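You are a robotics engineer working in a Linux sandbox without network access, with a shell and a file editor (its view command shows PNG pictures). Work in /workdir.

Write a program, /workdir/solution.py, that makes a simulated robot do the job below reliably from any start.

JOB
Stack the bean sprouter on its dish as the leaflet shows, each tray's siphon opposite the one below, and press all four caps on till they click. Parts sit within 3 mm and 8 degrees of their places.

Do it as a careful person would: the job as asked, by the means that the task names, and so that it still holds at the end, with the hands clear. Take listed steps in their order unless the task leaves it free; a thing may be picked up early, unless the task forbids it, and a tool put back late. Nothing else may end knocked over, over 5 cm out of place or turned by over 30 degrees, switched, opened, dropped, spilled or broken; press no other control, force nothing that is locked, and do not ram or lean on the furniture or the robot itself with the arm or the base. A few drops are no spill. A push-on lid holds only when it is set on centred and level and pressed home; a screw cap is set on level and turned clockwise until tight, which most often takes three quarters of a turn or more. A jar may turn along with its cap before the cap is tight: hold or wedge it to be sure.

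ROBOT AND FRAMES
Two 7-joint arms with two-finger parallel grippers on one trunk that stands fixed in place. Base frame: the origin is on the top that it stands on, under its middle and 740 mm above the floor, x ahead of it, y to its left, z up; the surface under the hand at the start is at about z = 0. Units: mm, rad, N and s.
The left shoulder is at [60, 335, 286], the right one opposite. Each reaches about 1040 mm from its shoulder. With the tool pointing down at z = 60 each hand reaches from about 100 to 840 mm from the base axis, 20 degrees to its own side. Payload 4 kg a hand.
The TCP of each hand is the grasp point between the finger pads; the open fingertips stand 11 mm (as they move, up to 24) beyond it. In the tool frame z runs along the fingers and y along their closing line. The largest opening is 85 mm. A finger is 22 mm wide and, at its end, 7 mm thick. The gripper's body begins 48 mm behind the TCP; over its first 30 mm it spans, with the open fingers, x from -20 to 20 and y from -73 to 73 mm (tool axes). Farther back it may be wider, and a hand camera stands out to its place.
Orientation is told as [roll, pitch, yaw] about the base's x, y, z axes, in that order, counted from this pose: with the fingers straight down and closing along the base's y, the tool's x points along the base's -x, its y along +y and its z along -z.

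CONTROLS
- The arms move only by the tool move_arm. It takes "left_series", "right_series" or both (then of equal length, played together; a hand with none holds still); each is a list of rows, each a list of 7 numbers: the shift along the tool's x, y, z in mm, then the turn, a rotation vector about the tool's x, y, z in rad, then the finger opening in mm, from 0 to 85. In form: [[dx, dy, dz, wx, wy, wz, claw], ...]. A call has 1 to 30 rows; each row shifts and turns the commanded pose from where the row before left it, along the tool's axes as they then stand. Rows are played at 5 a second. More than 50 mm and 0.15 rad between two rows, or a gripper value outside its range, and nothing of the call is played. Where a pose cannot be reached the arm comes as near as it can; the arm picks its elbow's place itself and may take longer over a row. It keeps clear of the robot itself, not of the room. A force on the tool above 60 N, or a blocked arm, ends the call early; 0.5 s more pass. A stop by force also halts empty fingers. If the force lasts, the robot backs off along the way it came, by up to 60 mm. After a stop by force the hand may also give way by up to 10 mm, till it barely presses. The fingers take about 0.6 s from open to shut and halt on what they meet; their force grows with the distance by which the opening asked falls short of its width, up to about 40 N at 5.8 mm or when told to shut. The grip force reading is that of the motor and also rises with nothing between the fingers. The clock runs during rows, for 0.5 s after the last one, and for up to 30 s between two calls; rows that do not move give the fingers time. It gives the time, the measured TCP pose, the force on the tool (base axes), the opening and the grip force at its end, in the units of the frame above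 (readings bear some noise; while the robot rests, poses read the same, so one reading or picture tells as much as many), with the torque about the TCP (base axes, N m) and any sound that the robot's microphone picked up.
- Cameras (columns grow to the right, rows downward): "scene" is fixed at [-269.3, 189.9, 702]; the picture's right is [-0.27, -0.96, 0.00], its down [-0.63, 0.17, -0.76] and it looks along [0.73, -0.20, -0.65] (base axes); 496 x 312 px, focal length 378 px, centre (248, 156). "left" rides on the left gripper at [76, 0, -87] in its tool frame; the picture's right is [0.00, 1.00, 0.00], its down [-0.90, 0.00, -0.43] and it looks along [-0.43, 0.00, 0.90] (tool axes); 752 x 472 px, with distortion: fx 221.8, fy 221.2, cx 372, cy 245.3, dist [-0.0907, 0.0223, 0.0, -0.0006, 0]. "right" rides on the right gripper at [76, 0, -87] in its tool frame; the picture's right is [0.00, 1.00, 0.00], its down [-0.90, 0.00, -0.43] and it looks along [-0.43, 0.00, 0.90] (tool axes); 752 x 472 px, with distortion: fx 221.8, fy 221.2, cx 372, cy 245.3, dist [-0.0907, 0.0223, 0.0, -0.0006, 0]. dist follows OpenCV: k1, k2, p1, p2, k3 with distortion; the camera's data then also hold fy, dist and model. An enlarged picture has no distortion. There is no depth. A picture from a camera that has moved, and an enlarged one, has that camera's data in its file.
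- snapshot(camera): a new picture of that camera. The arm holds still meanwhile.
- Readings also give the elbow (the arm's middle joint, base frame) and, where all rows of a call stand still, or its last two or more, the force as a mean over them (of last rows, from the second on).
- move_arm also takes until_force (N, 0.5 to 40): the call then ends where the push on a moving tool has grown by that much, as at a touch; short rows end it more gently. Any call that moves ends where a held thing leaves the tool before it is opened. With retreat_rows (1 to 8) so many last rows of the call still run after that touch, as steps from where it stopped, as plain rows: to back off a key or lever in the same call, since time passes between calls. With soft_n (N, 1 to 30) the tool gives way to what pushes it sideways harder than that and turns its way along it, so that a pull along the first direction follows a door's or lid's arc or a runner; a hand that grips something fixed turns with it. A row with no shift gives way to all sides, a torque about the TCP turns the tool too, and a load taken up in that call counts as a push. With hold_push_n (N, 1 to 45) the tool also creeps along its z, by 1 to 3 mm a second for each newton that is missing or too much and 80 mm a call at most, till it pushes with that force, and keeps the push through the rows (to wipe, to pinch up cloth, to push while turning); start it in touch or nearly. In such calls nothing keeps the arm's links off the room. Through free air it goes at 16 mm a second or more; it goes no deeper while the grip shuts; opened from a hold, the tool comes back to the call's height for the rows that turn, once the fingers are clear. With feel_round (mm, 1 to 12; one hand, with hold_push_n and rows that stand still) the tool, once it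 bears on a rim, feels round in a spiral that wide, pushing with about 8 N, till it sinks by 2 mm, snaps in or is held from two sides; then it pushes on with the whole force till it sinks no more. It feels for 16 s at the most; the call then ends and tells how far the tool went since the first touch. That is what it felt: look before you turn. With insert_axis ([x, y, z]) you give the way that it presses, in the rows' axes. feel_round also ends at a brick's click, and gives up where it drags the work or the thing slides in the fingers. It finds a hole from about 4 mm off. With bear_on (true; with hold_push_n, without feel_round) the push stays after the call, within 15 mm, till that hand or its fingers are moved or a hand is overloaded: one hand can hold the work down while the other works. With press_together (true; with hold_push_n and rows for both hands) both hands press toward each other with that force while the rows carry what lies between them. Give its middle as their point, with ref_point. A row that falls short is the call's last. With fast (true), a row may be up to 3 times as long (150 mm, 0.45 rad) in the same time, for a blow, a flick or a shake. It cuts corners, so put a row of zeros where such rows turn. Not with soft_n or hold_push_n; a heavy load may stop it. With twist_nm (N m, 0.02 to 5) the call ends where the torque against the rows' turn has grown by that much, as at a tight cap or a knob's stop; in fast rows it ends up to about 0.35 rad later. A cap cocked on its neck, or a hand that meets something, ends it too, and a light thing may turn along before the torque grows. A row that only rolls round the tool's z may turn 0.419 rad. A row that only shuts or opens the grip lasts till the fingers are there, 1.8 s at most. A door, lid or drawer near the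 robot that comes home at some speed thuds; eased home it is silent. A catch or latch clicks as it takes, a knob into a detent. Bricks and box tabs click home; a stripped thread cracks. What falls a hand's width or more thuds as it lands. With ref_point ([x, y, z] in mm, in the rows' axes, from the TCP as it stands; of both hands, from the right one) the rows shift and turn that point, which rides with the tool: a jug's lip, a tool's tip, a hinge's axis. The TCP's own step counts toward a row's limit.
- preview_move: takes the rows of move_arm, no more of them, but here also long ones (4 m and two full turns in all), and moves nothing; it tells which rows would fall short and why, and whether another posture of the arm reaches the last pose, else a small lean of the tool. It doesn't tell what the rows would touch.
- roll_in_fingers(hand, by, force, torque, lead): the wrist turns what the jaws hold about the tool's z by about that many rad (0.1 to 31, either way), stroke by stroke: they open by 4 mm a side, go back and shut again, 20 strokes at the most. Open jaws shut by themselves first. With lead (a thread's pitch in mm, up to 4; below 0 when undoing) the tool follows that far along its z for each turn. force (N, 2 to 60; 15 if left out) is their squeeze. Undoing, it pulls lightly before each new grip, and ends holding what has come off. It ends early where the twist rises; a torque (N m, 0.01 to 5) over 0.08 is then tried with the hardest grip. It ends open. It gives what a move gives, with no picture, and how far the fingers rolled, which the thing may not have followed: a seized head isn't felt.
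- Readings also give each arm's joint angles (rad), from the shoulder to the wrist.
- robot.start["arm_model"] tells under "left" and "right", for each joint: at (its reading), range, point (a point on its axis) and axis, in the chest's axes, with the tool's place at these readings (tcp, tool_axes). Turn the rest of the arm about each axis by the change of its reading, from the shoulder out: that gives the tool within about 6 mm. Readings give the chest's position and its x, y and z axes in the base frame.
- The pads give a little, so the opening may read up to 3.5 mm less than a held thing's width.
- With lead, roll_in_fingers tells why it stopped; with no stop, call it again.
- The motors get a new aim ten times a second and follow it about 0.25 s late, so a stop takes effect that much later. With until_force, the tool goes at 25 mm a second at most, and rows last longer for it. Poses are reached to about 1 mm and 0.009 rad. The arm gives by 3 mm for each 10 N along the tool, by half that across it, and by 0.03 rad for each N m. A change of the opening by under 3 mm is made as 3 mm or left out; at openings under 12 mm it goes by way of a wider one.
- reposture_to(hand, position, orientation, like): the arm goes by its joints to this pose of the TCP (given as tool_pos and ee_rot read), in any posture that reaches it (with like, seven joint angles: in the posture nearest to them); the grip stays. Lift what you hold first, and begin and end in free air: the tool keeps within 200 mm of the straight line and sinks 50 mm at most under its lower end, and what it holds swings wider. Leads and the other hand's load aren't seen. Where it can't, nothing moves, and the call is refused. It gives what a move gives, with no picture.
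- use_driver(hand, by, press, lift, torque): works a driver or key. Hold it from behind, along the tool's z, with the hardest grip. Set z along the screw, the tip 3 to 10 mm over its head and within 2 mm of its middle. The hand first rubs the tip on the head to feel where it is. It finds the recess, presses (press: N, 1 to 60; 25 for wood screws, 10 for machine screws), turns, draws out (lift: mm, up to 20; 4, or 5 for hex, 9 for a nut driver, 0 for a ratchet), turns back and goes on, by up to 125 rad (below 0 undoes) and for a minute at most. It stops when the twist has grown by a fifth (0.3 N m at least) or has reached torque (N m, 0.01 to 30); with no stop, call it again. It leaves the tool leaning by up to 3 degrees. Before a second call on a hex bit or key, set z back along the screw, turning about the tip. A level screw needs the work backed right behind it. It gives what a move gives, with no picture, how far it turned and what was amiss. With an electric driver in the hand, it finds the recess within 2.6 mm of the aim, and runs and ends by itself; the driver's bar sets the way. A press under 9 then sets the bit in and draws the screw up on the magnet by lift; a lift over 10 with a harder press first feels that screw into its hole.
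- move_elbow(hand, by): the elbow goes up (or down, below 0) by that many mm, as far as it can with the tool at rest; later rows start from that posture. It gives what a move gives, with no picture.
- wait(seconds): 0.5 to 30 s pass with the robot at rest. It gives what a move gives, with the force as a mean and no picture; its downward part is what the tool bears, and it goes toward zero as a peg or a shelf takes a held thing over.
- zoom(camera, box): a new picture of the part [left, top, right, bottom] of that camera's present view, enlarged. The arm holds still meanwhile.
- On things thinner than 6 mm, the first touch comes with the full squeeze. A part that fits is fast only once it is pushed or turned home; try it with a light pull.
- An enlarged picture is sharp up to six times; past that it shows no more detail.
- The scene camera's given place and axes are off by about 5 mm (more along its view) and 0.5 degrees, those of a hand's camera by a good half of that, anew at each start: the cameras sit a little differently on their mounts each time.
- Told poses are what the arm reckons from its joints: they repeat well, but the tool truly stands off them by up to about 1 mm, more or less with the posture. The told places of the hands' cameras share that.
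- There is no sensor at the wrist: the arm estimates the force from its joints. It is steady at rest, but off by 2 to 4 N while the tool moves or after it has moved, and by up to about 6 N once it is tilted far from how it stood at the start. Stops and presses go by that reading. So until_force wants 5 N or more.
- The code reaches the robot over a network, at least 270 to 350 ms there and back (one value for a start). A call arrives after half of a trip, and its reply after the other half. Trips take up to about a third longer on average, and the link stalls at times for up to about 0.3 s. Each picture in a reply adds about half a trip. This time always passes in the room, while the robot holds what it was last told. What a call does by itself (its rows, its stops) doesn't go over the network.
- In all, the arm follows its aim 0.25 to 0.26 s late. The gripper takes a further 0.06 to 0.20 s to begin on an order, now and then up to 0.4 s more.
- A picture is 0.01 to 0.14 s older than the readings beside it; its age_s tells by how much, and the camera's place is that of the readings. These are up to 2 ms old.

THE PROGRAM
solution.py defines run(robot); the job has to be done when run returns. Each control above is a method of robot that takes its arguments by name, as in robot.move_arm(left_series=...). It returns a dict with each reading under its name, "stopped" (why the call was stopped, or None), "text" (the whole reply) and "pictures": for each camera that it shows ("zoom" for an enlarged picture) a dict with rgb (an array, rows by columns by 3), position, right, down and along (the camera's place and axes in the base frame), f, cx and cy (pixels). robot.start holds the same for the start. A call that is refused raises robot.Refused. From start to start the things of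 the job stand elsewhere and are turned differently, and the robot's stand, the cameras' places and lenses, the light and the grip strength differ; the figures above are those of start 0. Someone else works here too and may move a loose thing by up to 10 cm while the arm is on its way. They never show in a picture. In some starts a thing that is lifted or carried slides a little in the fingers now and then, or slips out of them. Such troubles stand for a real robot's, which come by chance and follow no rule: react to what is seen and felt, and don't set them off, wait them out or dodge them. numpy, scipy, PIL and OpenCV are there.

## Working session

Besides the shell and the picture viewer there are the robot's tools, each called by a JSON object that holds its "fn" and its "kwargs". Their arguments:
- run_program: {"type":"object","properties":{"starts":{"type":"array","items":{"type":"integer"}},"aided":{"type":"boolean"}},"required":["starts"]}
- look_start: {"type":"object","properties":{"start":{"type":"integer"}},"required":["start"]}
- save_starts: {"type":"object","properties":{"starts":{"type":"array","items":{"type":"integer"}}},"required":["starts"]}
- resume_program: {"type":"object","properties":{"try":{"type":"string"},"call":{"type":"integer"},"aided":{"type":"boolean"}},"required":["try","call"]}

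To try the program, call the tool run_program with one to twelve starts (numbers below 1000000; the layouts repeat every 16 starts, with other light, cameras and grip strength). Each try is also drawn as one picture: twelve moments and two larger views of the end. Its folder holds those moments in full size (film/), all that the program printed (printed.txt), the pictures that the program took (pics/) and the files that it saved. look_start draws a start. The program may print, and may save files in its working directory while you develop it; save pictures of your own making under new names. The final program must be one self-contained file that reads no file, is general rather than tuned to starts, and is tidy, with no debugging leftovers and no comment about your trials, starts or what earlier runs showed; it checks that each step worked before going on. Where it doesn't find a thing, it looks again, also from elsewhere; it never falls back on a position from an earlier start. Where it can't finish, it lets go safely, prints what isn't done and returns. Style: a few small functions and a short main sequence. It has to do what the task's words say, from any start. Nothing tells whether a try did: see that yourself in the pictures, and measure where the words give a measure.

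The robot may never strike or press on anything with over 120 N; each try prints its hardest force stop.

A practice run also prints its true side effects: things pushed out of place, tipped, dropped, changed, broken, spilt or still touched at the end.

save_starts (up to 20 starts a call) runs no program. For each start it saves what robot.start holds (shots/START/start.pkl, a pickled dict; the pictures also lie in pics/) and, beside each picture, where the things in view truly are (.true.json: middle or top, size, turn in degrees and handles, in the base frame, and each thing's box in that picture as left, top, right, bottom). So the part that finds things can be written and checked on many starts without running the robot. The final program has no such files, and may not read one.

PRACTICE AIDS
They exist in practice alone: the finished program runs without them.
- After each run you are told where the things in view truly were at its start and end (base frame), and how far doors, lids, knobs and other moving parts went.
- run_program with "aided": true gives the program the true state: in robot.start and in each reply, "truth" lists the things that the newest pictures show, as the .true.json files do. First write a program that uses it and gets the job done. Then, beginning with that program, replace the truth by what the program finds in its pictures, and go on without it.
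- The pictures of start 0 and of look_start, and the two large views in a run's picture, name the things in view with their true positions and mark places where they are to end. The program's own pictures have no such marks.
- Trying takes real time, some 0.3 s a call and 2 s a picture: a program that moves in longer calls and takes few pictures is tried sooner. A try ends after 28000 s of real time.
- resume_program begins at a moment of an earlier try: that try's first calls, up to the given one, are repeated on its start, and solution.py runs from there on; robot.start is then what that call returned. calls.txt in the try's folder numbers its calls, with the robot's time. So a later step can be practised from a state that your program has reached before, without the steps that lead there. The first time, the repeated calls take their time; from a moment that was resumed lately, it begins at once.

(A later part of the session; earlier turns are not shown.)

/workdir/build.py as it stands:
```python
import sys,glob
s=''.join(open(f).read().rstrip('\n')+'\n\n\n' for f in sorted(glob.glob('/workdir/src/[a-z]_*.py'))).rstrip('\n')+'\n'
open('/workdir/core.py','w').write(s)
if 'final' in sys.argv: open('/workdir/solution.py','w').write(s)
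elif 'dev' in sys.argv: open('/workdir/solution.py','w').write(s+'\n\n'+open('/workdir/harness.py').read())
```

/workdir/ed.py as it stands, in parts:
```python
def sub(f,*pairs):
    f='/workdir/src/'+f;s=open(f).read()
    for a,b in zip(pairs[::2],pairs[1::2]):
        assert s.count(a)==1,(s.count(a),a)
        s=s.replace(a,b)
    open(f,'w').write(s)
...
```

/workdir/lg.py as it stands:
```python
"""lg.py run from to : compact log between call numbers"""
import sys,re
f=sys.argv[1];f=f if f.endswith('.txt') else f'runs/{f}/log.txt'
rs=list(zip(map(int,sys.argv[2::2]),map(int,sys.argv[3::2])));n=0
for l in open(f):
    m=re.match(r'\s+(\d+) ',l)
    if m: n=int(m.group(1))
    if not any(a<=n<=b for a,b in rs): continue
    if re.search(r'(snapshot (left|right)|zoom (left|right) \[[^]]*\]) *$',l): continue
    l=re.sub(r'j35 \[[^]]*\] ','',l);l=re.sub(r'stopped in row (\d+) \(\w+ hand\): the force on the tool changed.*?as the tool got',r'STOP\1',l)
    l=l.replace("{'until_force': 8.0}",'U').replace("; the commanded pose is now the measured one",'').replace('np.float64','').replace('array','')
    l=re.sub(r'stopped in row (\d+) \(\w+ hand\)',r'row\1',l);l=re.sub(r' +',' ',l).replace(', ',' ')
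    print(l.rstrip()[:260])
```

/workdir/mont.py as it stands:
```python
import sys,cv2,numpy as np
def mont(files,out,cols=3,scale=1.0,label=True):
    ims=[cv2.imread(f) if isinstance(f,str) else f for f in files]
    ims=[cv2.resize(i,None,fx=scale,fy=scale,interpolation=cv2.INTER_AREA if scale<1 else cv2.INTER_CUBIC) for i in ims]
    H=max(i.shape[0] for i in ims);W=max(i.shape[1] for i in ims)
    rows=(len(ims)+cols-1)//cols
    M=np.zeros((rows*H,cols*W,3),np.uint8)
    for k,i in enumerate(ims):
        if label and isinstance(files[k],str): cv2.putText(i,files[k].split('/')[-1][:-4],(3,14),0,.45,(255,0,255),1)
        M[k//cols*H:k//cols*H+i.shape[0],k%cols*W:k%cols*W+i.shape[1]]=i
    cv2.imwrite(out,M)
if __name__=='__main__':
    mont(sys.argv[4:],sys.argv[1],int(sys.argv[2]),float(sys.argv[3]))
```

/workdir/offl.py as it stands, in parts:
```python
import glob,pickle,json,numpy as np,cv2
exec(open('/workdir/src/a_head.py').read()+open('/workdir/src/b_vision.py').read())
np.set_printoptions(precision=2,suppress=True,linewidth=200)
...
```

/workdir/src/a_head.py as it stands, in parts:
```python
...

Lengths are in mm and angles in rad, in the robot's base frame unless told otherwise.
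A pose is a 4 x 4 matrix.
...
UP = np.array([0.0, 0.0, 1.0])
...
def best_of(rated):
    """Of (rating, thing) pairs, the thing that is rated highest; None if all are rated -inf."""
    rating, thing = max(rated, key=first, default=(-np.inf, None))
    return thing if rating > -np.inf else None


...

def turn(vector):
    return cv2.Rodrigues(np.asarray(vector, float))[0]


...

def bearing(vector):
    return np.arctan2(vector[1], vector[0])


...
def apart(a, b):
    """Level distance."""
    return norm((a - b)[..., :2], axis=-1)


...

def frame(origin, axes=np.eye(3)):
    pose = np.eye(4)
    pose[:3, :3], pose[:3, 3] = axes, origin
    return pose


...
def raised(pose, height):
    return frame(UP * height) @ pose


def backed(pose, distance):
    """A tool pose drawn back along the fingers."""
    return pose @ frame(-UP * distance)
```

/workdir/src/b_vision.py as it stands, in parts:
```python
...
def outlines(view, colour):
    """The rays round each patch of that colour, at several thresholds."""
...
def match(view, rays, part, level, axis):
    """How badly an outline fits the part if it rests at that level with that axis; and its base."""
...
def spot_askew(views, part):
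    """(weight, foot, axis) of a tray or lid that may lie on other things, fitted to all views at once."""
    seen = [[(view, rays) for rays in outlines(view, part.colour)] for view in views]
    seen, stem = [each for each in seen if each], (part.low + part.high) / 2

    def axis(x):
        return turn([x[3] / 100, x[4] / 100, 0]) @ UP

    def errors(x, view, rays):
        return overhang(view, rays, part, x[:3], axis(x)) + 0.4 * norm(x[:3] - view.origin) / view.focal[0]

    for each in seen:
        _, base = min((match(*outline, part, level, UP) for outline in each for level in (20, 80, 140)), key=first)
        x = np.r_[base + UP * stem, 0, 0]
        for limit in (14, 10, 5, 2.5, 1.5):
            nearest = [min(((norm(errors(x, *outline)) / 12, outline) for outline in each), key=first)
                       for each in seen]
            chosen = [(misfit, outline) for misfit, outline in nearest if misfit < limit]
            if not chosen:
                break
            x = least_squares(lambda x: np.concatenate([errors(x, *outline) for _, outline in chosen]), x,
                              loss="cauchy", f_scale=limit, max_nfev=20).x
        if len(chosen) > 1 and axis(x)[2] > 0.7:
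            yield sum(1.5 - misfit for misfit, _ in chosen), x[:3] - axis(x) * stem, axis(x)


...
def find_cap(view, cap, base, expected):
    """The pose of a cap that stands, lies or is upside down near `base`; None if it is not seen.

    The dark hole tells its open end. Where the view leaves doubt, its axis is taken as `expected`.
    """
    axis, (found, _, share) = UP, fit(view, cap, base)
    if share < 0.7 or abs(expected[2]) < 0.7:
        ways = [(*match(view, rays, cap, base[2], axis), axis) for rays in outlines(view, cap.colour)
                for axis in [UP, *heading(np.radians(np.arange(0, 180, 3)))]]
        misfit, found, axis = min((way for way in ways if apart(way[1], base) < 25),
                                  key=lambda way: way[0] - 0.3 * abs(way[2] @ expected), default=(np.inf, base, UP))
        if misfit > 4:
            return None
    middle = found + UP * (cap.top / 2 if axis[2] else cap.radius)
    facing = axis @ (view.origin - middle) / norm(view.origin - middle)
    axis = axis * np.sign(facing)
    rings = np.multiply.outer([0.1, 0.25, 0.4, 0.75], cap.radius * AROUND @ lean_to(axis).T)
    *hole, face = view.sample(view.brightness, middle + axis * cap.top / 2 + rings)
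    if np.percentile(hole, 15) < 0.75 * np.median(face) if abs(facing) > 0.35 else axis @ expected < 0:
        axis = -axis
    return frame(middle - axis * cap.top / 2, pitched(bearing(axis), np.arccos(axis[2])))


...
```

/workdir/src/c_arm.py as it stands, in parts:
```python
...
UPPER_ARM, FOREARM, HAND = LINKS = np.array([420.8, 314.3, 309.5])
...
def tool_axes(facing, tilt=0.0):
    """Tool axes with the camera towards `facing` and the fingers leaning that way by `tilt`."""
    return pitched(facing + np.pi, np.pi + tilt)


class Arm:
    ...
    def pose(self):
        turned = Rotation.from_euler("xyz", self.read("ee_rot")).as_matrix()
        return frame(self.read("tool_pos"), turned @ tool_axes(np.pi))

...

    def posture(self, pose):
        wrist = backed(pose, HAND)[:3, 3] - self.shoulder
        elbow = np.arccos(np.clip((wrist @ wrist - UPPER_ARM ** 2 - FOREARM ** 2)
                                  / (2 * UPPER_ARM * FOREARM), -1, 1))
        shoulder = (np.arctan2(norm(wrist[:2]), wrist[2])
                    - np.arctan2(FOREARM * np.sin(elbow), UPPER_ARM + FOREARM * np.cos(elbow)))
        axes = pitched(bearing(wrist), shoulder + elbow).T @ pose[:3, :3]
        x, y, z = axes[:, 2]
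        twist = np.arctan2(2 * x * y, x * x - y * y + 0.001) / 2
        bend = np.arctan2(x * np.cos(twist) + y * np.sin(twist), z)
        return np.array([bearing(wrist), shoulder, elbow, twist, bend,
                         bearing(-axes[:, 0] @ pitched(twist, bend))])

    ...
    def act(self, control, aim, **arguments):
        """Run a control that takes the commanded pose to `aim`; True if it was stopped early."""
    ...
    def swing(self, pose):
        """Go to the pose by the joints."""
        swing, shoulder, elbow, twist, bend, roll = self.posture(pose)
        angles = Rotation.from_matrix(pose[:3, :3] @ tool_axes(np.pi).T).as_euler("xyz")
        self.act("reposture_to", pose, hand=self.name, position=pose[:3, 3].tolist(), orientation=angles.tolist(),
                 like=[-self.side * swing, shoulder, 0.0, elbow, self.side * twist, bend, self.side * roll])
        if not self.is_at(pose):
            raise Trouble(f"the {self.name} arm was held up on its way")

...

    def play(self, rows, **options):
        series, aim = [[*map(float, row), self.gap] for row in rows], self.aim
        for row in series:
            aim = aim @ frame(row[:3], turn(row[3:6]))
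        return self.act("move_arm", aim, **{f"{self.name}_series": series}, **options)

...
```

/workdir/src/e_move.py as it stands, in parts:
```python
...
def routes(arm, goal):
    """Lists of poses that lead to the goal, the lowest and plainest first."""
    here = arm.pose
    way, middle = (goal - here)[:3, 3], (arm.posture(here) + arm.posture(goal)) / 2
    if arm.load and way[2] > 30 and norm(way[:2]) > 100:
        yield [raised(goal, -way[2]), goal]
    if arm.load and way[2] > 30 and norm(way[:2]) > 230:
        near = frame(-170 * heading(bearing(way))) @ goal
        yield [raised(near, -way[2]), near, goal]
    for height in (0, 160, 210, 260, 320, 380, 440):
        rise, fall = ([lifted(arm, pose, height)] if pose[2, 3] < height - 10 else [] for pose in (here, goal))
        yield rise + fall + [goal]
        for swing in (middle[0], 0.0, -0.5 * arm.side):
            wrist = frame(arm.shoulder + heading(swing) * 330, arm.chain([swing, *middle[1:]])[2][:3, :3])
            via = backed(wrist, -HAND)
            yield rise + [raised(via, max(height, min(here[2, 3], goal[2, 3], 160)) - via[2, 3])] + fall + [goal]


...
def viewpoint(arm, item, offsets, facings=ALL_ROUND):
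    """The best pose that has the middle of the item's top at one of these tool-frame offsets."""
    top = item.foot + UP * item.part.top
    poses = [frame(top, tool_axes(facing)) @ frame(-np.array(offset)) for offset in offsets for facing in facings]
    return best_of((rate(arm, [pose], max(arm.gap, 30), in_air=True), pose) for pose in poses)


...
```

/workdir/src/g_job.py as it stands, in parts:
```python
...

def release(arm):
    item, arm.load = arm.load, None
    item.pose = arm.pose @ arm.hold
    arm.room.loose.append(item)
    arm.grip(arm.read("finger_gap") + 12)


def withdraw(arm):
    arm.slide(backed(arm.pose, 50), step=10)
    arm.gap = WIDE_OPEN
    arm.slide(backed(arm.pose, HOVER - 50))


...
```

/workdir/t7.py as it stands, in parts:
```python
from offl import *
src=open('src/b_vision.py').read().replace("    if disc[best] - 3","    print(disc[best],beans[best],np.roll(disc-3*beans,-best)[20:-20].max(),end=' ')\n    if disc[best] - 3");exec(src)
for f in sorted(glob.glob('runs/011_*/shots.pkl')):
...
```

```bash
cd /workdir; cat > /tmp/e.py <<'EOF'
from ed import *
sub('a_head.py','''Lengths are in mm and angles in rad''','''The hands' cameras find the parts by their outlines. Each part is measured from close by, taken by the
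hand that can seat it (a far or toppled one is first set down handier), measured again in the fingers
and put on the stack. A step that goes wrong is tried anew after a fresh look over the table.

Lengths are in mm and angles in rad''',
'''def turn(vector):
''','''def turn(vector):
    """The rotation matrix of a rotation vector."""
''','''def bearing(vector):
''','''def bearing(vector):
    """The angle of a vector, seen from above."""
''','''def frame(origin, axes=np.eye(3)):
''','''def frame(origin, axes=np.eye(3)):
    """The pose with this origin and these axes."""
''')
sub('b_vision.py','''        _, base = min((match(*outline, part, level, UP) for outline in each for level in (20, 80, 140)), key=first)
        x = np.r_[base + UP * stem, 0, 0]
''','''        guesses = [match(*outline, part, level, UP) for outline in each for level in (20, 80, 140)]
        x = np.r_[min(guesses, key=first)[1] + UP * stem, 0, 0]
''','''        misfit, found, axis = min((way for way in ways if apart(way[1], base) < 25),
                                  key=lambda way: way[0] - 0.3 * abs(way[2] @ expected), default=(np.inf, base, UP))
        if misfit > 4:
            return None
''','''        best = best_of((0.3 * abs(way[2] @ expected) - way[0], way) for way in ways if apart(way[1], base) < 25)
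        if best is None or best[0] > 4:
            return None
        _, found, axis = best
''')
sub('c_arm.py','''        self.act("reposture_to", pose, hand=self.name, position=pose[:3, 3].tolist(), orientation=angles.tolist(),
                 like=[-self.side * swing, shoulder, 0.0, elbow, self.side * twist, bend, self.side * roll])
''','''        joints = [-self.side * swing, shoulder, 0.0, elbow, self.side * twist, bend, self.side * roll]
        self.act("reposture_to", pose, hand=self.name, position=pose[:3, 3].tolist(),
                 orientation=angles.tolist(), like=joints)
''','''    def play(self, rows, **options):
''','''    def play(self, rows, **options):
        """Play rows of shifts and turns at the present opening; True if it was stopped early."""
''','''    def posture(self, pose):
''','''    def posture(self, pose):
        """The posture that puts the tool in that pose."""
''')
sub('e_move.py','''            via = backed(wrist, -HAND)
            yield rise + [raised(via, max(height, min(here[2, 3], goal[2, 3], 160)) - via[2, 3])] + fall + [goal]
''','''            via, level = backed(wrist, -HAND), max(height, min(here[2, 3], goal[2, 3], 160))
            yield rise + [raised(via, level - via[2, 3])] + fall + [goal]
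''','''    poses = [frame(top, tool_axes(facing)) @ frame(-np.array(offset)) for offset in offsets for facing in facings]
''','''    poses = [frame(top, tool_axes(facing)) @ frame(-np.array(offset))
             for offset in offsets for facing in facings]
''')
sub('g_job.py','''def release(arm):
''','''def release(arm):
    """Open the fingers a little; what they held counts as loose again."""
''','''def withdraw(arm):
''','''def withdraw(arm):
    """Draw the hand back to the hover and open it wide."""
''')
EOF
PYTHONPATH=. python3 /tmp/e.py; python3 build.py final; awk 'length>112{print FILENAME":"FNR": "length": "$0}' src/*.py; OMP_NUM_THREADS=1 python3 mock.py 3 8 -t | tail -3; rm -rf keep/src_v7; cp -r src keep/src_v7; tail -c 300 solution.py; grep -n -iE "start|trial|debug|run " solution.py | grep -E '#|"""' 
```

```text
layout 3 8 [202. 146.] <l - 6,3,67@358,36,104> <l - 3,3,82@393,-153,210> sim 715 cpu 26
layout 8 8 [421.  65.] sim 655 cpu 37
rouble:
        print(f"Giving up: {trouble}. Not put on: {', '.join(part.name for part in room.todo)}.")
    try:
        free_hands(room)
        for arm in room.arms:
            travel(arm, arm.rest)
    except Trouble as trouble:
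        print(f"The hands could not be put to rest: {trouble}.")
496:        """Run a control that takes the commanded pose to `aim`; True if it was stopped early."""
```

{"fn": "run_program", "kwargs": {"starts": [56,57,58,59,60,61,62,63]}}

```text
start 56: the program ran to its end; ended at 634 s after 314 calls; force stops 0; side effects: none; picture: runs/034_start56/film.png
truly, at the start (base frame, mm): drip dish middle [416.0, 67.0, 18.0], turned -171.0 degrees; sprouting tray middle [357.0, -208.0, 23.0], turned -70.0 degrees; sprouting tray middle [566.0, -293.0, 23.0], turned -88.0 degrees; sprouting tray middle [566.0, 404.0, 23.0], turned 78.0 degrees; sprouter lid middle [298.0, 274.0, 19.0], turned -83.0 degrees; siphon cap middle [458.0, -335.0, 11.0], turned -14.0 degrees; siphon cap middle [356.0, -435.0, 11.0], turned 112.0 degrees; siphon cap middle [505.0, 208.0, 11.0], turned 170.0 degrees; vent cap middle [442.0, 528.0, 9.0], turned -36.0 degrees; leaflet middle [674.0, 28.0, 133.0], turned -90.0 degrees
truly, at the end (base frame, mm): drip dish middle [416.0, 67.0, 18.0], turned -171.0 degrees; sprouting tray middle [415.0, 67.0, 52.0], turned -30.0 degrees; sprouting tray middle [416.0, 68.0, 90.0], turned 150.0 degrees; sprouting tray middle [416.0, 67.0, 128.0], turned -30.0 degrees; sprouter lid middle [415.0, 67.0, 162.0], turned -114.0 degrees; vent cap middle [415.0, 67.0, 180.0], turned -96.0 degrees
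Trouble: the yellow tray slipped out of the fingers.
Trouble: the siphon cap slipped out of the fingers.
The sprouter is stacked and all four caps have clicked.

start 57: the program ran to its end; ended at 804 s after 390 calls; force stops 0; side effects: none; picture: runs/034_start57/film.png
truly, at the start (base frame, mm): drip dish middle [450.0, 52.0, 18.0], turned -120.0 degrees; sprouting tray middle [126.0, -176.0, 23.0], turned -111.0 degrees; sprouting tray middle [473.0, -247.0, 23.0], turned 107.0 degrees; sprouting tray middle [490.0, 293.0, 23.0], turned -115.0 degrees; sprouter lid middle [213.0, 189.0, 19.0], turned -130.0 degrees; siphon cap middle [377.0, -368.0, 11.0], turned 24.0 degrees; siphon cap middle [607.0, -376.0, 11.0], turned 39.0 degrees; siphon cap middle [474.0, 527.0, 11.0], turned -148.0 degrees; vent cap middle [515.0, 447.0, 9.0], turned 112.0 degrees; leaflet middle [674.0, 28.0, 133.0], turned -90.0 degrees
truly, at the end (base frame, mm): drip dish middle [450.0, 52.0, 18.0], turned -120.0 degrees; sprouting tray middle [451.0, 53.0, 52.0], turned -89.0 degrees; sprouting tray middle [452.0, 52.0, 90.0], turned 89.0 degrees; sprouting tray middle [451.0, 53.0, 128.0], turned -90.0 degrees; sprouter lid middle [451.0, 52.0, 162.0], turned -179.0 degrees; vent cap middle [451.0, 52.0, 180.0], turned 68.0 degrees
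Trouble: the fingers missed the green tray.
Trouble: the green tray slipped out of the fingers.
Trouble: the green tray slipped out of the fingers.
Trouble: the siphon cap slipped out of the fingers.
The sprouter is stacked and all four caps have clicked.

start 58: the program ran to its end; ended at 537 s after 261 calls; force stops 0; side effects: none; picture: runs/034_start58/film.png
truly, at the start (base frame, mm): drip dish middle [453.0, 6.0, 18.0], turned 0.0 degrees; sprouting tray middle [649.0, -106.0, 23.0], turned -86.0 degrees; sprouting tray middle [676.0, 115.0, 23.0], turned 79.0 degrees; sprouting tray middle [257.0, 140.0, 23.0], turned -25.0 degrees; sprouter lid middle [145.0, -101.0, 19.0], turned 13.0 degrees; siphon cap middle [759.0, -62.0, 11.0], turned -177.0 degrees; siphon cap middle [884.0, 194.0, 11.0], turned -141.0 degrees; siphon cap middle [286.0, -69.0, 11.0], turned 119.0 degrees; vent cap middle [43.0, 121.0, 9.0], turned 57.0 degrees; leaflet middle [527.0, 332.0, 133.0], turned 0.0 degrees
truly, at the end (base frame, mm): drip dish middle [453.0, 6.0, 18.0], turned 0.0 degrees; sprouting tray middle [453.0, 7.0, 52.0], turned -45.0 degrees; sprouting tray middle [454.0, 7.0, 90.0], turned 135.0 degrees; sprouting tray middle [454.0, 7.0, 128.0], turned -45.0 degrees; sprouter lid middle [453.0, 7.0, 162.0], turned 73.0 degrees; vent cap middle [453.0, 7.0, 180.0], turned 11.0 degrees
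The sprouter is stacked and all four caps have clicked.

start 59: the program ran to its end; ended at 717 s after 336 calls; force stops 0; side effects: none; picture: runs/034_start59/film.png
truly, at the start (base frame, mm): drip dish middle [217.0, 103.0, 18.0], turned 113.0 degrees; sprouting tray middle [254.0, -285.0, 23.0], turned 154.0 degrees; sprouting tray middle [447.0, 37.0, 23.0], turned 18.0 degrees; sprouting tray middle [278.0, 338.0, 23.0], turned -82.0 degrees; sprouter lid middle [406.0, 539.0, 19.0], turned 1.0 degrees; siphon cap middle [527.0, -287.0, 11.0], turned -63.0 degrees; siphon cap middle [266.0, -106.0, 11.0], turned 1.0 degrees; siphon cap middle [496.0, 373.0, 11.0], turned -162.0 degrees; vent cap middle [271.0, 550.0, 9.0], turned 83.0 degrees; leaflet middle [682.0, 125.0, 133.0], turned -90.0 degrees
truly, at the end (base frame, mm): drip dish middle [217.0, 103.0, 18.0], turned 113.0 degrees; sprouting tray middle [217.0, 102.0, 52.0], turned -159.0 degrees; sprouting tray middle [218.0, 103.0, 90.0], turned 21.0 degrees; sprouting tray middle [217.0, 103.0, 128.0], turned -162.0 degrees; sprouter lid middle [216.0, 103.0, 162.0], turned -119.0 degrees; vent cap middle [216.0, 103.0, 180.0], turned 1.0 degrees
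Trouble: the fingers missed the siphon cap.
Trouble: the blue tray does not sit right.
The sprouter is stacked and all four caps have clicked.

start 60: the program ran to its end; ended at 587 s after 285 calls; force stops 0; side effects: none; picture: runs/034_start60/film.png
truly, at the start (base frame, mm): drip dish middle [484.0, -98.0, 18.0], turned 3.0 degrees; sprouting tray middle [977.0, -59.0, 23.0], turned 85.0 degrees; sprouting tray middle [712.0, -52.0, 23.0], turned 95.0 degrees; sprouting tray middle [257.0, 140.0, 23.0], turned -25.0 degrees; sprouter lid middle [251.0, -44.0, 19.0], turned 4.0 degrees; siphon cap middle [1000.0, 156.0, 11.0], turned 12.0 degrees; siphon cap middle [547.0, 147.0, 11.0], turned -11.0 degrees; siphon cap middle [121.0, 79.0, 11.0], turned 99.0 degrees; vent cap middle [186.0, -162.0, 9.0], turned -122.0 degrees; leaflet middle [573.0, 310.0, 133.0], turned 6.0 degrees
truly, at the end (base frame, mm): drip dish middle [484.0, -97.0, 18.0], turned 3.0 degrees; sprouting tray middle [484.0, -97.0, 52.0], turned 105.0 degrees; sprouting tray middle [485.0, -97.0, 90.0], turned -75.0 degrees; sprouting tray middle [486.0, -98.0, 128.0], turned 105.0 degrees; sprouter lid middle [485.0, -98.0, 162.0], turned 49.0 degrees; vent cap middle [485.0, -98.0, 180.0], turned -92.0 degrees
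The sprouter is stacked and all four caps have clicked.

start 61: the program ran to its end; ended at 542 s after 271 calls; force stops 0; side effects: none; picture: runs/034_start61/film.png
truly, at the start (base frame, mm): drip dish middle [211.0, 33.0, 18.0], turned -116.0 degrees; sprouting tray middle [249.0, -206.0, 23.0], turned 9.0 degrees; sprouting tray middle [579.0, -349.0, 23.0], turned -18.0 degrees; sprouting tray middle [471.0, 95.0, 23.0], turned -165.0 degrees; sprouter lid middle [324.0, 322.0, 19.0], turned 110.0 degrees; siphon cap middle [429.0, -144.0, 11.0], turned 63.0 degrees; siphon cap middle [207.0, -318.0, 11.0], turned 172.0 degrees; siphon cap middle [352.0, 128.0, 11.0], turned -19.0 degrees; vent cap middle [203.0, 461.0, 9.0], turned -167.0 degrees; leaflet middle [676.0, 3.0, 133.0], turned -90.0 degrees
truly, at the end (base frame, mm): drip dish middle [211.0, 33.0, 18.0], turned -116.0 degrees; sprouting tray middle [211.0, 32.0, 52.0], turned -16.0 degrees; sprouting tray middle [211.0, 33.0, 90.0], turned 164.0 degrees; sprouting tray middle [209.0, 33.0, 128.0], turned -16.0 degrees; sprouter lid middle [211.0, 34.0, 162.0], turned 125.0 degrees; siphon cap middle [253.0, 21.0, 127.0], turned -113.0 degrees; vent cap middle [211.0, 34.0, 180.0], turned 165.0 degrees
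The sprouter is stacked and all four caps have clicked.

start 62: the program ran to its end; ended at 534 s after 261 calls; force stops 0; side effects: none; picture: runs/034_start62/film.png
truly, at the start (base frame, mm): drip dish middle [447.0, 86.0, 18.0], turned -174.0 degrees; sprouting tray middle [542.0, -161.0, 23.0], turned 166.0 degrees; sprouting tray middle [701.0, 71.0, 23.0], turned -175.0 degrees; sprouting tray middle [245.0, 69.0, 23.0], turned -83.0 degrees; sprouter lid middle [302.0, -219.0, 19.0], turned 37.0 degrees; siphon cap middle [864.0, -108.0, 11.0], turned 50.0 degrees; siphon cap middle [863.0, 147.0, 11.0], turned -26.0 degrees; siphon cap middle [86.0, 5.0, 11.0], turned -68.0 degrees; vent cap middle [106.0, -61.0, 9.0], turned 67.0 degrees; leaflet middle [537.0, 323.0, 133.0], turned -2.0 degrees
truly, at the end (base frame, mm): drip dish middle [447.0, 86.0, 18.0], turned -174.0 degrees; sprouting tray middle [448.0, 87.0, 52.0], turned -150.0 degrees; sprouting tray middle [447.0, 87.0, 90.0], turned 29.0 degrees; sprouting tray middle [448.0, 87.0, 128.0], turned -152.0 degrees; sprouter lid middle [447.0, 87.0, 162.0], turned 82.0 degrees; vent cap middle [447.0, 87.0, 180.0], turned 112.0 degrees
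The sprouter is stacked and all four caps have clicked.

start 63: the program ran to its end; ended at 739 s after 344 calls; force stops 0; side effects: none; picture: runs/034_start63/film.png
truly, at the start (base frame, mm): drip dish middle [505.0, 1.0, 18.0], turned -175.0 degrees; sprouting tray middle [729.0, -99.0, 23.0], turned -62.0 degrees; sprouting tray middle [915.0, 228.0, 23.0], turned 96.0 degrees; sprouting tray middle [210.0, 88.0, 23.0], turned 11.0 degrees; sprouter lid middle [293.0, -172.0, 19.0], turned -105.0 degrees; siphon cap middle [905.0, 11.0, 11.0], turned 97.0 degrees; siphon cap middle [608.0, 130.0, 11.0], turned 104.0 degrees; siphon cap middle [120.0, -33.0, 11.0], turned -115.0 degrees; vent cap middle [89.0, -124.0, 9.0], turned 157.0 degrees; leaflet middle [570.0, 287.0, 133.0], turned -1.0 degrees
truly, at the end (base frame, mm): drip dish middle [506.0, 1.0, 18.0], turned -175.0 degrees; sprouting tray middle [506.0, 0.0, 52.0], turned -30.0 degrees; sprouting tray middle [507.0, 0.0, 90.0], turned 150.0 degrees; sprouting tray middle [507.0, 1.0, 128.0], turned -30.0 degrees; sprouter lid middle [506.0, 1.0, 162.0], turned -60.0 degrees; vent cap middle [506.0, 1.0, 180.0], turned -159.0 degrees
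Trouble: the yellow tray did not go down into the green tray.
The sprouter is stacked and all four caps have clicked.
```

```bash
cd /workdir; cp solution.py keep/final_v7.py; python3 build.py dev
```

```text
(no output)
```

{"fn": "run_program", "kwargs": {"starts": [64,65,66,67,68,69,70,71]}}

```text
start 64: the program ran to its end; ended at 1236 s after 446 calls; force stops 0; side effects: none; picture: runs/035_start64/film.png
truly, at the start (base frame, mm): drip dish middle [511.0, -67.0, 18.0], turned -102.0 degrees; sprouting tray middle [310.0, 173.0, 23.0], turned -155.0 degrees; sprouting tray middle [234.0, -140.0, 23.0], turned 18.0 degrees; sprouting tray middle [743.0, -140.0, 23.0], turned 155.0 degrees; sprouter lid middle [629.0, 161.0, 19.0], turned 144.0 degrees; siphon cap middle [142.0, 93.0, 11.0], turned 18.0 degrees; siphon cap middle [127.0, 10.0, 11.0], turned -93.0 degrees; siphon cap middle [931.0, -61.0, 11.0], turned 0.0 degrees; vent cap middle [908.0, -197.0, 9.0], turned -25.0 degrees; leaflet middle [478.0, -324.0, 133.0], turned 180.0 degrees
truly, at the end (base frame, mm): drip dish middle [511.0, -67.0, 18.0], turned -102.0 degrees; sprouting tray middle [512.0, -67.0, 52.0], turned 166.0 degrees; sprouting tray middle [512.0, -66.0, 90.0], turned -15.0 degrees; sprouting tray middle [511.0, -66.0, 128.0], turned 165.0 degrees; sprouter lid middle [629.0, 161.0, 19.0], turned 144.0 degrees; siphon cap middle [750.0, -384.0, 9.0], turned 12.0 degrees; vent cap middle [908.0, -197.0, 9.0], turned -25.0 degrees
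[43] Trouble: the fingers met something on the way to the green tray.
[87] Trouble: the siphon cap slipped out of the fingers.
[242] Trouble: the siphon cap slipped out of the fingers.
[274] Trouble: the siphon cap slipped out of the fingers.
[304] Trouble: no hand can get at the siphon cap.
[332] Trouble: no hand can get at the siphon cap.
[360] Trouble: no hand can get at the siphon cap.
[388] Trouble: no hand can get at the siphon cap.
[416] Trouble: no hand can get at the siphon cap.
[444] Trouble: no hand can get at the siphon cap.
[444] Giving up: the siphon cap could not be put on. Not put on: siphon cap, lid, vent cap.

start 65: the program ran to its end; ended at 693 s after 328 calls; force stops 0; side effects: none; picture: runs/035_start65/film.png
truly, at the start (base frame, mm): drip dish middle [481.0, 45.0, 18.0], turned 166.0 degrees; sprouting tray middle [725.0, -84.0, 23.0], turned -69.0 degrees; sprouting tray middle [765.0, 224.0, 23.0], turned -87.0 degrees; sprouting tray middle [76.0, 155.0, 23.0], turned -76.0 degrees; sprouter lid middle [238.0, -131.0, 19.0], turned -6.0 degrees; siphon cap middle [873.0, -150.0, 11.0], turned -87.0 degrees; siphon cap middle [886.0, 76.0, 11.0], turned -83.0 degrees; siphon cap middle [320.0, 60.0, 11.0], turned 37.0 degrees; vent cap middle [84.0, -186.0, 9.0], turned 12.0 degrees; leaflet middle [414.0, 301.0, 133.0], turned 0.0 degrees
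truly, at the end (base frame, mm): drip dish middle [481.0, 45.0, 18.0], turned 166.0 degrees; sprouting tray middle [482.0, 44.0, 52.0], turned -45.0 degrees; sprouting tray middle [482.0, 45.0, 90.0], turned 135.0 degrees; sprouting tray middle [482.0, 45.0, 128.0], turned -42.0 degrees; sprouter lid middle [481.0, 45.0, 162.0], turned 36.0 degrees; vent cap middle [481.0, 45.0, 180.0], turned 54.0 degrees
[58] Trouble: the green tray slipped out of the fingers.
[327] The sprouter is stacked and all four caps have clicked.

start 66: the program ran to its end; ended at 800 s after 359 calls; force stops 0; side effects: none; picture: runs/035_start66/film.png
truly, at the start (base frame, mm): drip dish middle [497.0, 65.0, 18.0], turned 72.0 degrees; sprouting tray middle [194.0, 88.0, 23.0], turned 89.0 degrees; sprouting tray middle [200.0, -150.0, 23.0], turned 4.0 degrees; sprouting tray middle [729.0, -128.0, 23.0], turned 170.0 degrees; sprouter lid middle [728.0, 187.0, 19.0], turned 148.0 degrees; siphon cap middle [404.0, -160.0, 11.0], turned 4.0 degrees; siphon cap middle [446.0, -148.0, 11.0], turned 80.0 degrees; siphon cap middle [771.0, 45.0, 11.0], turned -65.0 degrees; vent cap middle [854.0, -80.0, 9.0], turned 122.0 degrees; leaflet middle [478.0, -335.0, 133.0], turned -180.0 degrees
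truly, at the end (base frame, mm): drip dish middle [497.0, 65.0, 18.0], turned 72.0 degrees; sprouting tray middle [498.0, 66.0, 52.0], turned 60.0 degrees; sprouting tray middle [497.0, 66.0, 90.0], turned -119.0 degrees; sprouting tray middle [498.0, 67.0, 128.0], turned 60.0 degrees; sprouter lid middle [497.0, 66.0, 162.0], turned 118.0 degrees; vent cap middle [497.0, 66.0, 180.0], turned 142.0 degrees
[44] Trouble: the fingers missed the green tray.
[143] Trouble: the yellow tray does not sit right.
[357] The sprouter is stacked and all four caps have clicked.

start 67: the program ran to its end; ended at 643 s after 325 calls; force stops 0; side effects: none; picture: runs/035_start67/film.png
truly, at the start (base frame, mm): drip dish middle [204.0, 150.0, 18.0], turned -177.0 degrees; sprouting tray middle [187.0, -48.0, 23.0], turned -64.0 degrees; sprouting tray middle [417.0, -329.0, 23.0], turned -105.0 degrees; sprouting tray middle [500.0, 462.0, 23.0], turned 101.0 degrees; sprouter lid middle [257.0, 359.0, 19.0], turned -94.0 degrees; siphon cap middle [312.0, 40.0, 11.0], turned -92.0 degrees; siphon cap middle [236.0, -226.0, 11.0], turned -141.0 degrees; siphon cap middle [240.0, 539.0, 11.0], turned 171.0 degrees; vent cap middle [320.0, 516.0, 9.0], turned -170.0 degrees; leaflet middle [551.0, 88.0, 133.0], turned -80.0 degrees
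truly, at the end (base frame, mm): drip dish middle [204.0, 150.0, 18.0], turned -177.0 degrees; sprouting tray middle [204.0, 151.0, 52.0], turned -45.0 degrees; sprouting tray middle [204.0, 149.0, 90.0], turned 135.0 degrees; sprouting tray middle [203.0, 150.0, 128.0], turned -46.0 degrees; sprouter lid middle [203.0, 150.0, 162.0], turned -106.0 degrees; vent cap middle [203.0, 150.0, 180.0], turned 111.0 degrees
[173] Trouble: the blue tray slipped out of the fingers.
[246] Trouble: the lid slipped out of the fingers.
[262] Trouble: the lid slipped out of the fingers.
[323] The sprouter is stacked and all four caps have clicked.

start 68: the program ran to its end; ended at 583 s after 288 calls; force stops 0; side effects: none; picture: runs/035_start68/film.png
truly, at the start (base frame, mm): drip dish middle [349.0, 95.0, 18.0], turned -105.0 degrees; sprouting tray middle [260.0, -230.0, 23.0], turned -145.0 degrees; sprouting tray middle [578.0, -296.0, 23.0], turned 79.0 degrees; sprouting tray middle [532.0, 368.0, 23.0], turned -22.0 degrees; sprouter lid middle [320.0, 289.0, 19.0], turned -94.0 degrees; siphon cap middle [237.0, -375.0, 11.0], turned -39.0 degrees; siphon cap middle [413.0, -127.0, 11.0], turned -121.0 degrees; siphon cap middle [313.0, 508.0, 11.0], turned 117.0 degrees; vent cap middle [222.0, 406.0, 9.0], turned -169.0 degrees; leaflet middle [643.0, 31.0, 133.0], turned -94.0 degrees
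truly, at the end (base frame, mm): drip dish middle [349.0, 95.0, 18.0], turned -105.0 degrees; sprouting tray middle [349.0, 95.0, 52.0], turned -105.0 degrees; sprouting tray middle [350.0, 96.0, 90.0], turned 74.0 degrees; sprouting tray middle [349.0, 95.0, 128.0], turned -109.0 degrees; sprouter lid middle [350.0, 95.0, 162.0], turned -124.0 degrees; siphon cap middle [335.0, 52.0, 127.0], turned -27.0 degrees; vent cap middle [350.0, 95.0, 180.0], turned 174.0 degrees
[94] Trouble: the fingers missed the yellow tray.
[286] The sprouter is stacked and all four caps have clicked.

start 69: the program ran to its end; ended at 541 s after 266 calls; force stops 0; side effects: none; picture: runs/035_start69/film.png
truly, at the start (base frame, mm): drip dish middle [228.0, 90.0, 18.0], turned -85.0 degrees; sprouting tray middle [141.0, -153.0, 23.0], turned -142.0 degrees; sprouting tray middle [447.0, -198.0, 23.0], turned -90.0 degrees; sprouting tray middle [499.0, 402.0, 23.0], turned -89.0 degrees; sprouter lid middle [207.0, 279.0, 19.0], turned -86.0 degrees; siphon cap middle [217.0, -342.0, 11.0], turned 164.0 degrees; siphon cap middle [352.0, -408.0, 11.0], turned 80.0 degrees; siphon cap middle [438.0, 193.0, 11.0], turned 97.0 degrees; vent cap middle [252.0, 413.0, 9.0], turned 120.0 degrees; leaflet middle [679.0, 25.0, 133.0], turned -89.0 degrees
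truly, at the end (base frame, mm): drip dish middle [228.0, 90.0, 18.0], turned -85.0 degrees; sprouting tray middle [228.0, 89.0, 52.0], turned -150.0 degrees; sprouting tray middle [227.0, 91.0, 90.0], turned 31.0 degrees; sprouting tray middle [228.0, 90.0, 128.0], turned -149.0 degrees; sprouter lid middle [228.0, 90.0, 162.0], turned -101.0 degrees; siphon cap middle [190.0, 66.0, 127.0], turned 141.0 degrees; vent cap middle [228.0, 90.0, 180.0], turned 118.0 degrees
[264] The sprouter is stacked and all four caps have clicked.

start 70: the program ran to its end; ended at 806 s after 360 calls; force stops 0; side effects: none; picture: runs/035_start70/film.png
truly, at the start (base frame, mm): drip dish middle [186.0, -87.0, 18.0], turned 62.0 degrees; sprouting tray middle [238.0, -295.0, 23.0], turned -85.0 degrees; sprouting tray middle [581.0, -454.0, 23.0], turned 79.0 degrees; sprouting tray middle [471.0, 271.0, 23.0], turned -49.0 degrees; sprouter lid middle [273.0, 159.0, 19.0], turned -93.0 degrees; siphon cap middle [303.0, -489.0, 11.0], turned 15.0 degrees; siphon cap middle [359.0, -171.0, 11.0], turned -123.0 degrees; vent cap middle [288.0, 351.0, 9.0], turned -1.0 degrees; leaflet middle [576.0, -130.0, 133.0], turned -93.0 degrees
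truly, at the end (base frame, mm): drip dish middle [186.0, -87.0, 18.0], turned 62.0 degrees; sprouting tray middle [186.0, -87.0, 52.0], turned -89.0 degrees; sprouting tray middle [185.0, -87.0, 90.0], turned 91.0 degrees; sprouting tray middle [186.0, -87.0, 128.0], turned -89.0 degrees; sprouter lid middle [185.0, -88.0, 162.0], turned -66.0 degrees; vent cap middle [185.0, -88.0, 180.0], turned -30.0 degrees
[150] Trouble: the yellow tray does not sit right.
[208] Trouble: the fingers missed the siphon cap.
[358] The sprouter is stacked and all four caps have clicked.

start 71: the program ran to its end; ended at 598 s after 293 calls; force stops 0; side effects: none; picture: runs/035_start71/film.png
truly, at the start (base frame, mm): drip dish middle [451.0, -57.0, 18.0], turned 93.0 degrees; sprouting tray middle [260.0, 237.0, 23.0], turned 64.0 degrees; sprouting tray middle [232.0, -87.0, 23.0], turned -162.0 degrees; sprouting tray middle [863.0, -217.0, 23.0], turned -162.0 degrees; sprouter lid middle [655.0, 147.0, 19.0], turned -174.0 degrees; siphon cap middle [-20.0, 107.0, 11.0], turned 161.0 degrees; siphon cap middle [102.0, 31.0, 11.0], turned -55.0 degrees; siphon cap middle [950.0, 74.0, 11.0], turned -122.0 degrees; vent cap middle [674.0, -32.0, 9.0], turned 113.0 degrees; leaflet middle [460.0, -323.0, 133.0], turned 178.0 degrees
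truly, at the end (base frame, mm): drip dish middle [451.0, -57.0, 18.0], turned 93.0 degrees; sprouting tray middle [451.0, -56.0, 52.0], turned 15.0 degrees; sprouting tray middle [452.0, -56.0, 90.0], turned -164.0 degrees; sprouting tray middle [452.0, -57.0, 128.0], turned 16.0 degrees; sprouter lid middle [450.0, -58.0, 162.0], turned 141.0 degrees; vent cap middle [450.0, -58.0, 180.0], turned 128.0 degrees
[44] Trouble: the fingers missed the green tray.
[292] The sprouter is stacked and all four caps have clicked.
```

```bash
cd /workdir; python3 lg.py 035_start64 228 305 | grep -vE "^ *[0-9]+ t[0-9]+ repo . \[(4[035]|39|44|62|61|30|29)" | cut -c1-190; python3 mont.py /tmp/a.png 2 1 runs/035_start64/film/10*.png runs/035_start64/film/11*.png
```

```text
 228 t503 move r [511.7 -66.4 179.0] [ 0.01 0.01 -2.8 ] F [0.8 -0.3 2.1] g 19.5 39.1 U
 229 t507 move r [511.6 -65.8 156.8] [ 0. 0.01 -2.8 ] F [-0.1 -0.7 3.4] g 19.5 38.9 U STOP13
 short by -0.3
 230 t508 move r [511.5 -65.8 156.8] [ 0. 0.01 -2.8 ] F [0.0 -0.6 2.7] g 31.5 0.1
 231 t510 move r [511.6 -66.0 206.9] [ 0. 0.01 -2.8 ] F [0.9 -0.3 0.5] g 31.5 0.1
 232 t512 move r [511.4 -65.9 242.1] [ 0. 0.01 -2.79] F [-0.2 -0.7 0.2] g 85.2 0.1
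 fit blue tray from [511.45 -66.01 105.04] to [511.87 -65.51 105.13] axis [ 0.09 -0. ] share 1.00
 find_siphon (([468.4  -53.91 129.19]) (165.1) (44.99))
> approach siphon cap[935.54 -61.62 0. ]
 235 t519 repo r [872.0 -81.2 94.9] [ 0. 0.73 -2.85] F [-0.3 -0.8 3.1] g 85.2 0.0
 fit siphon cap from [931.91 -59.79 0. ] to [931.49 -60.31 -0. ] axis [-0. -0.] share 1.00
 find_cap (([931.49 -60.31 -0. ]) ([0. 0. 1.]))
> take right siphon cap[931.49 -60.31 -0. ] [922.35 -63.14 31.92]
 238 t523 move r [887.0 -74.5 72.9] [ 0. 0.73 -2.84] F [-0.5 -1.3 3.3] g 36.5 0.0
 239 t527 move r [921.9 -63.5 32.2] [ 0. 0.73 -2.84] F [-0.4 -0.4 2.9] g 36.5 0.0 U
 240 t529 move r [921.8 -63.4 32.3] [ 0. 0.73 -2.84] F [-0.3 -0.5 3.1] g 18.0 38.2
 241 t531 move r [921.4 -63.5 102.1] [ 0. 0.73 -2.84] F [-0.1 -0.8 1.3] g 18.0 38.6
> set_down right
 242 t535 repo r [892.2 -81.9 100.3] [ 0. 0.73 -2.85] F [-0.4 -0.6 3.3] g 0.0 31.3 stopped (right hand): the held thing left the tool
!! Trouble: the siphon cap slipped out of the fingers.
> free_hands
 243 t536 move r [892.3 -81.1 100.4] [ 0. 0.73 -2.85] F [-0.6 -0.8 2.9] g 12.0 0.2
 244 t538 move r [859.7 -90.7 138.7] [ 0. 0.73 -2.85] F [1.5 -0.8 1.7] g 12.0 0.1
 245 t540 move r [836.8 -97.9 164.4] [ 0. 0.74 -2.85] F [0.1 -0.7 0.9] g 85.2 0.1
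> survey
 246 t542 repo r [715.5 -218.3 464.6] [ 0. 0.76 -2.98] F [0.6 -0.2 2.0] g 85.2 0.1
 254 t561 repo l [429.8 200.0 399.9] [-0. 0. -1.57] F [0.1 0.4 0.5] g 85.2 0.2
 257 t574 repo r [429.9 -199.8 400.2] [-0.01 0. 1.57] F [0.3 -0.8 1.8] g 85.2 0.0
 stock [('dish' [513 -65 0]) ('green tray' [514 -66 29]) ('yellow tray' [513 -65 67]) ('blue tray' [512 -66 105]) ('lid' [629 161 0]) ('vent cap' [908 -197 0]) ('siphon cap' [780 -139 0])]
> approach siphon cap[ 780. -139.02 0. ]
 260 t585 repo r [759.7 -144.2 115.5] [ 0. 0.21 -2.88] F [0.0 -0.9 1.6] g 85.2 0.1
 fit siphon cap from [ 773.46 -138.61 0. ] to [ 773.55 -138.83 0. ] axis [-0. -0.] share 0.97
 find_cap (([ 773.55 -138.83 21. ]) ([-0. -0. -1.]))
 263 t589 repo r [760.1 -144.0 160.2] [ 0. 0.21 -2.89] F [-0.8 -0.3 0.1] g 85.2 0.1
 264 t593 repo r [767.7 -141.1 125.8] [ 0. 0.59 -2.88] F [0.3 -1.1 3.5] g 85.2 0.0
 265 t596 repo r [695.0 -159.9 159.6] [ 0. 0.96 -2.88] F [1.2 -0.5 2.4] g 85.2 0.0
 266 t598 repo r [695.3 -159.9 73.9] [ 0. 0.96 -2.88] F [-0.4 -0.9 4.2] g 85.2 0.1
 fit siphon cap from [ 773.55 -138.83 0. ] to [ 775.35 -138.1 0. ] axis [0. 0.] share 0.92
 find_cap (([ 775.35 -138.1  21. ]) ([-0. -0. -1.]))
> take right siphon cap[ 775.35 -138.1 21. ] [ 764.03 -141.14 25.45]
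 269 t602 move r [720.1 -152.6 56.5] [ 0. 0.96 -2.88] F [-1.1 -1.7 3.9] g 35.5 0.1
 270 t606 move r [764.1 -141.0 25.6] [ 0. 0.96 -2.88] F [-1.5 -1.1 2.9] g 35.5 0.2 U
 271 t608 move r [763.9 -141.2 25.8] [ 0. 0.96 -2.88] F [-1.3 -1.1 3.3] g 18.0 38.6
 272 t610 move r [763.4 -141.3 96.7] [ 0. 0.96 -2.88] F [-0.5 -1.0 2.4] g 18.0 38.7
> set_down right
 273 t614 repo r [763.3 -141.2 210.2] [ 0. 0.96 -2.88] F [-0.2 -1.3 2.0] g 18.0 38.6
 274 t615 repo r [763.3 -141.2 210.0] [ 0. 0.96 -2.88] F [-0.4 -1.2 2.0] g 0.0 31.5 stopped (right hand): the held thing left the tool thud
!! Trouble: the siphon cap slipped out of the fingers.
> free_hands
 275 t616 move r [763.3 -141.2 209.9] [ 0. 0.96 -2.88] F [-0.4 -1.3 2.0] g 12.0 0.0
 276 t618 move r [724.1 -152.1 238.6] [ 0. 0.96 -2.88] F [-0.7 -0.6 2.7] g 12.0 0.1
 277 t620 move r [696.4 -160.1 258.6] [ 0. 0.96 -2.88] F [-0.7 -1.3 2.2] g 85.2 0.0
> survey
 288 t658 repo r [429.8 -200.8 400.5] [0. 0. 1.57] F [-0.5 -0.4 1.0] g 85.2 0.0
 291 t670 repo l [429.8 199.6 399.9] [0. 0. 1.58] F [-0.2 0.3 -0.1] g 85.2 0.0
 294 t681 repo r [429.7 -199.8 400.0] [ 0. -0.01 -1.57] F [-0.1 -1.9 1.6] g 85.2 0.0
 297 t692 repo l [567.9 240.9 511.1] [ 0.35 0.19 -2.16] F [1.1 0.5 0.8] g 85.2 0.0
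 300 t700 repo l [567.8 241.4 510.4] [ 0.35 0.18 -2.16] F [0.4 1.1 -1.2] g 85.2 0.1
 302 t709 repo r [568.4 -241.5 510.6] [-0.35 0.18 2.16] F [-0.3 -1.0 2.6] g 85.2 0.0
 stock [('dish' [513 -65 0]) ('green tray' [514 -66 29]) ('yellow tray' [513 -65 67]) ('blue tray' [512 -66 105]) ('lid' [630 161 0]) ('vent cap' [912 -198 0]) ('siphon cap' [750 -386 0])]
> approach siphon cap[ 749.59 -385.65 0. ]
!! Trouble: no hand can get at the siphon cap.
> free_hands
> survey
 305 t724 repo r [568.1 -241.7 510.8] [-0.35 0.18 2.16] F [0.1 -0.4 0.9] g 85.2 0.1
```

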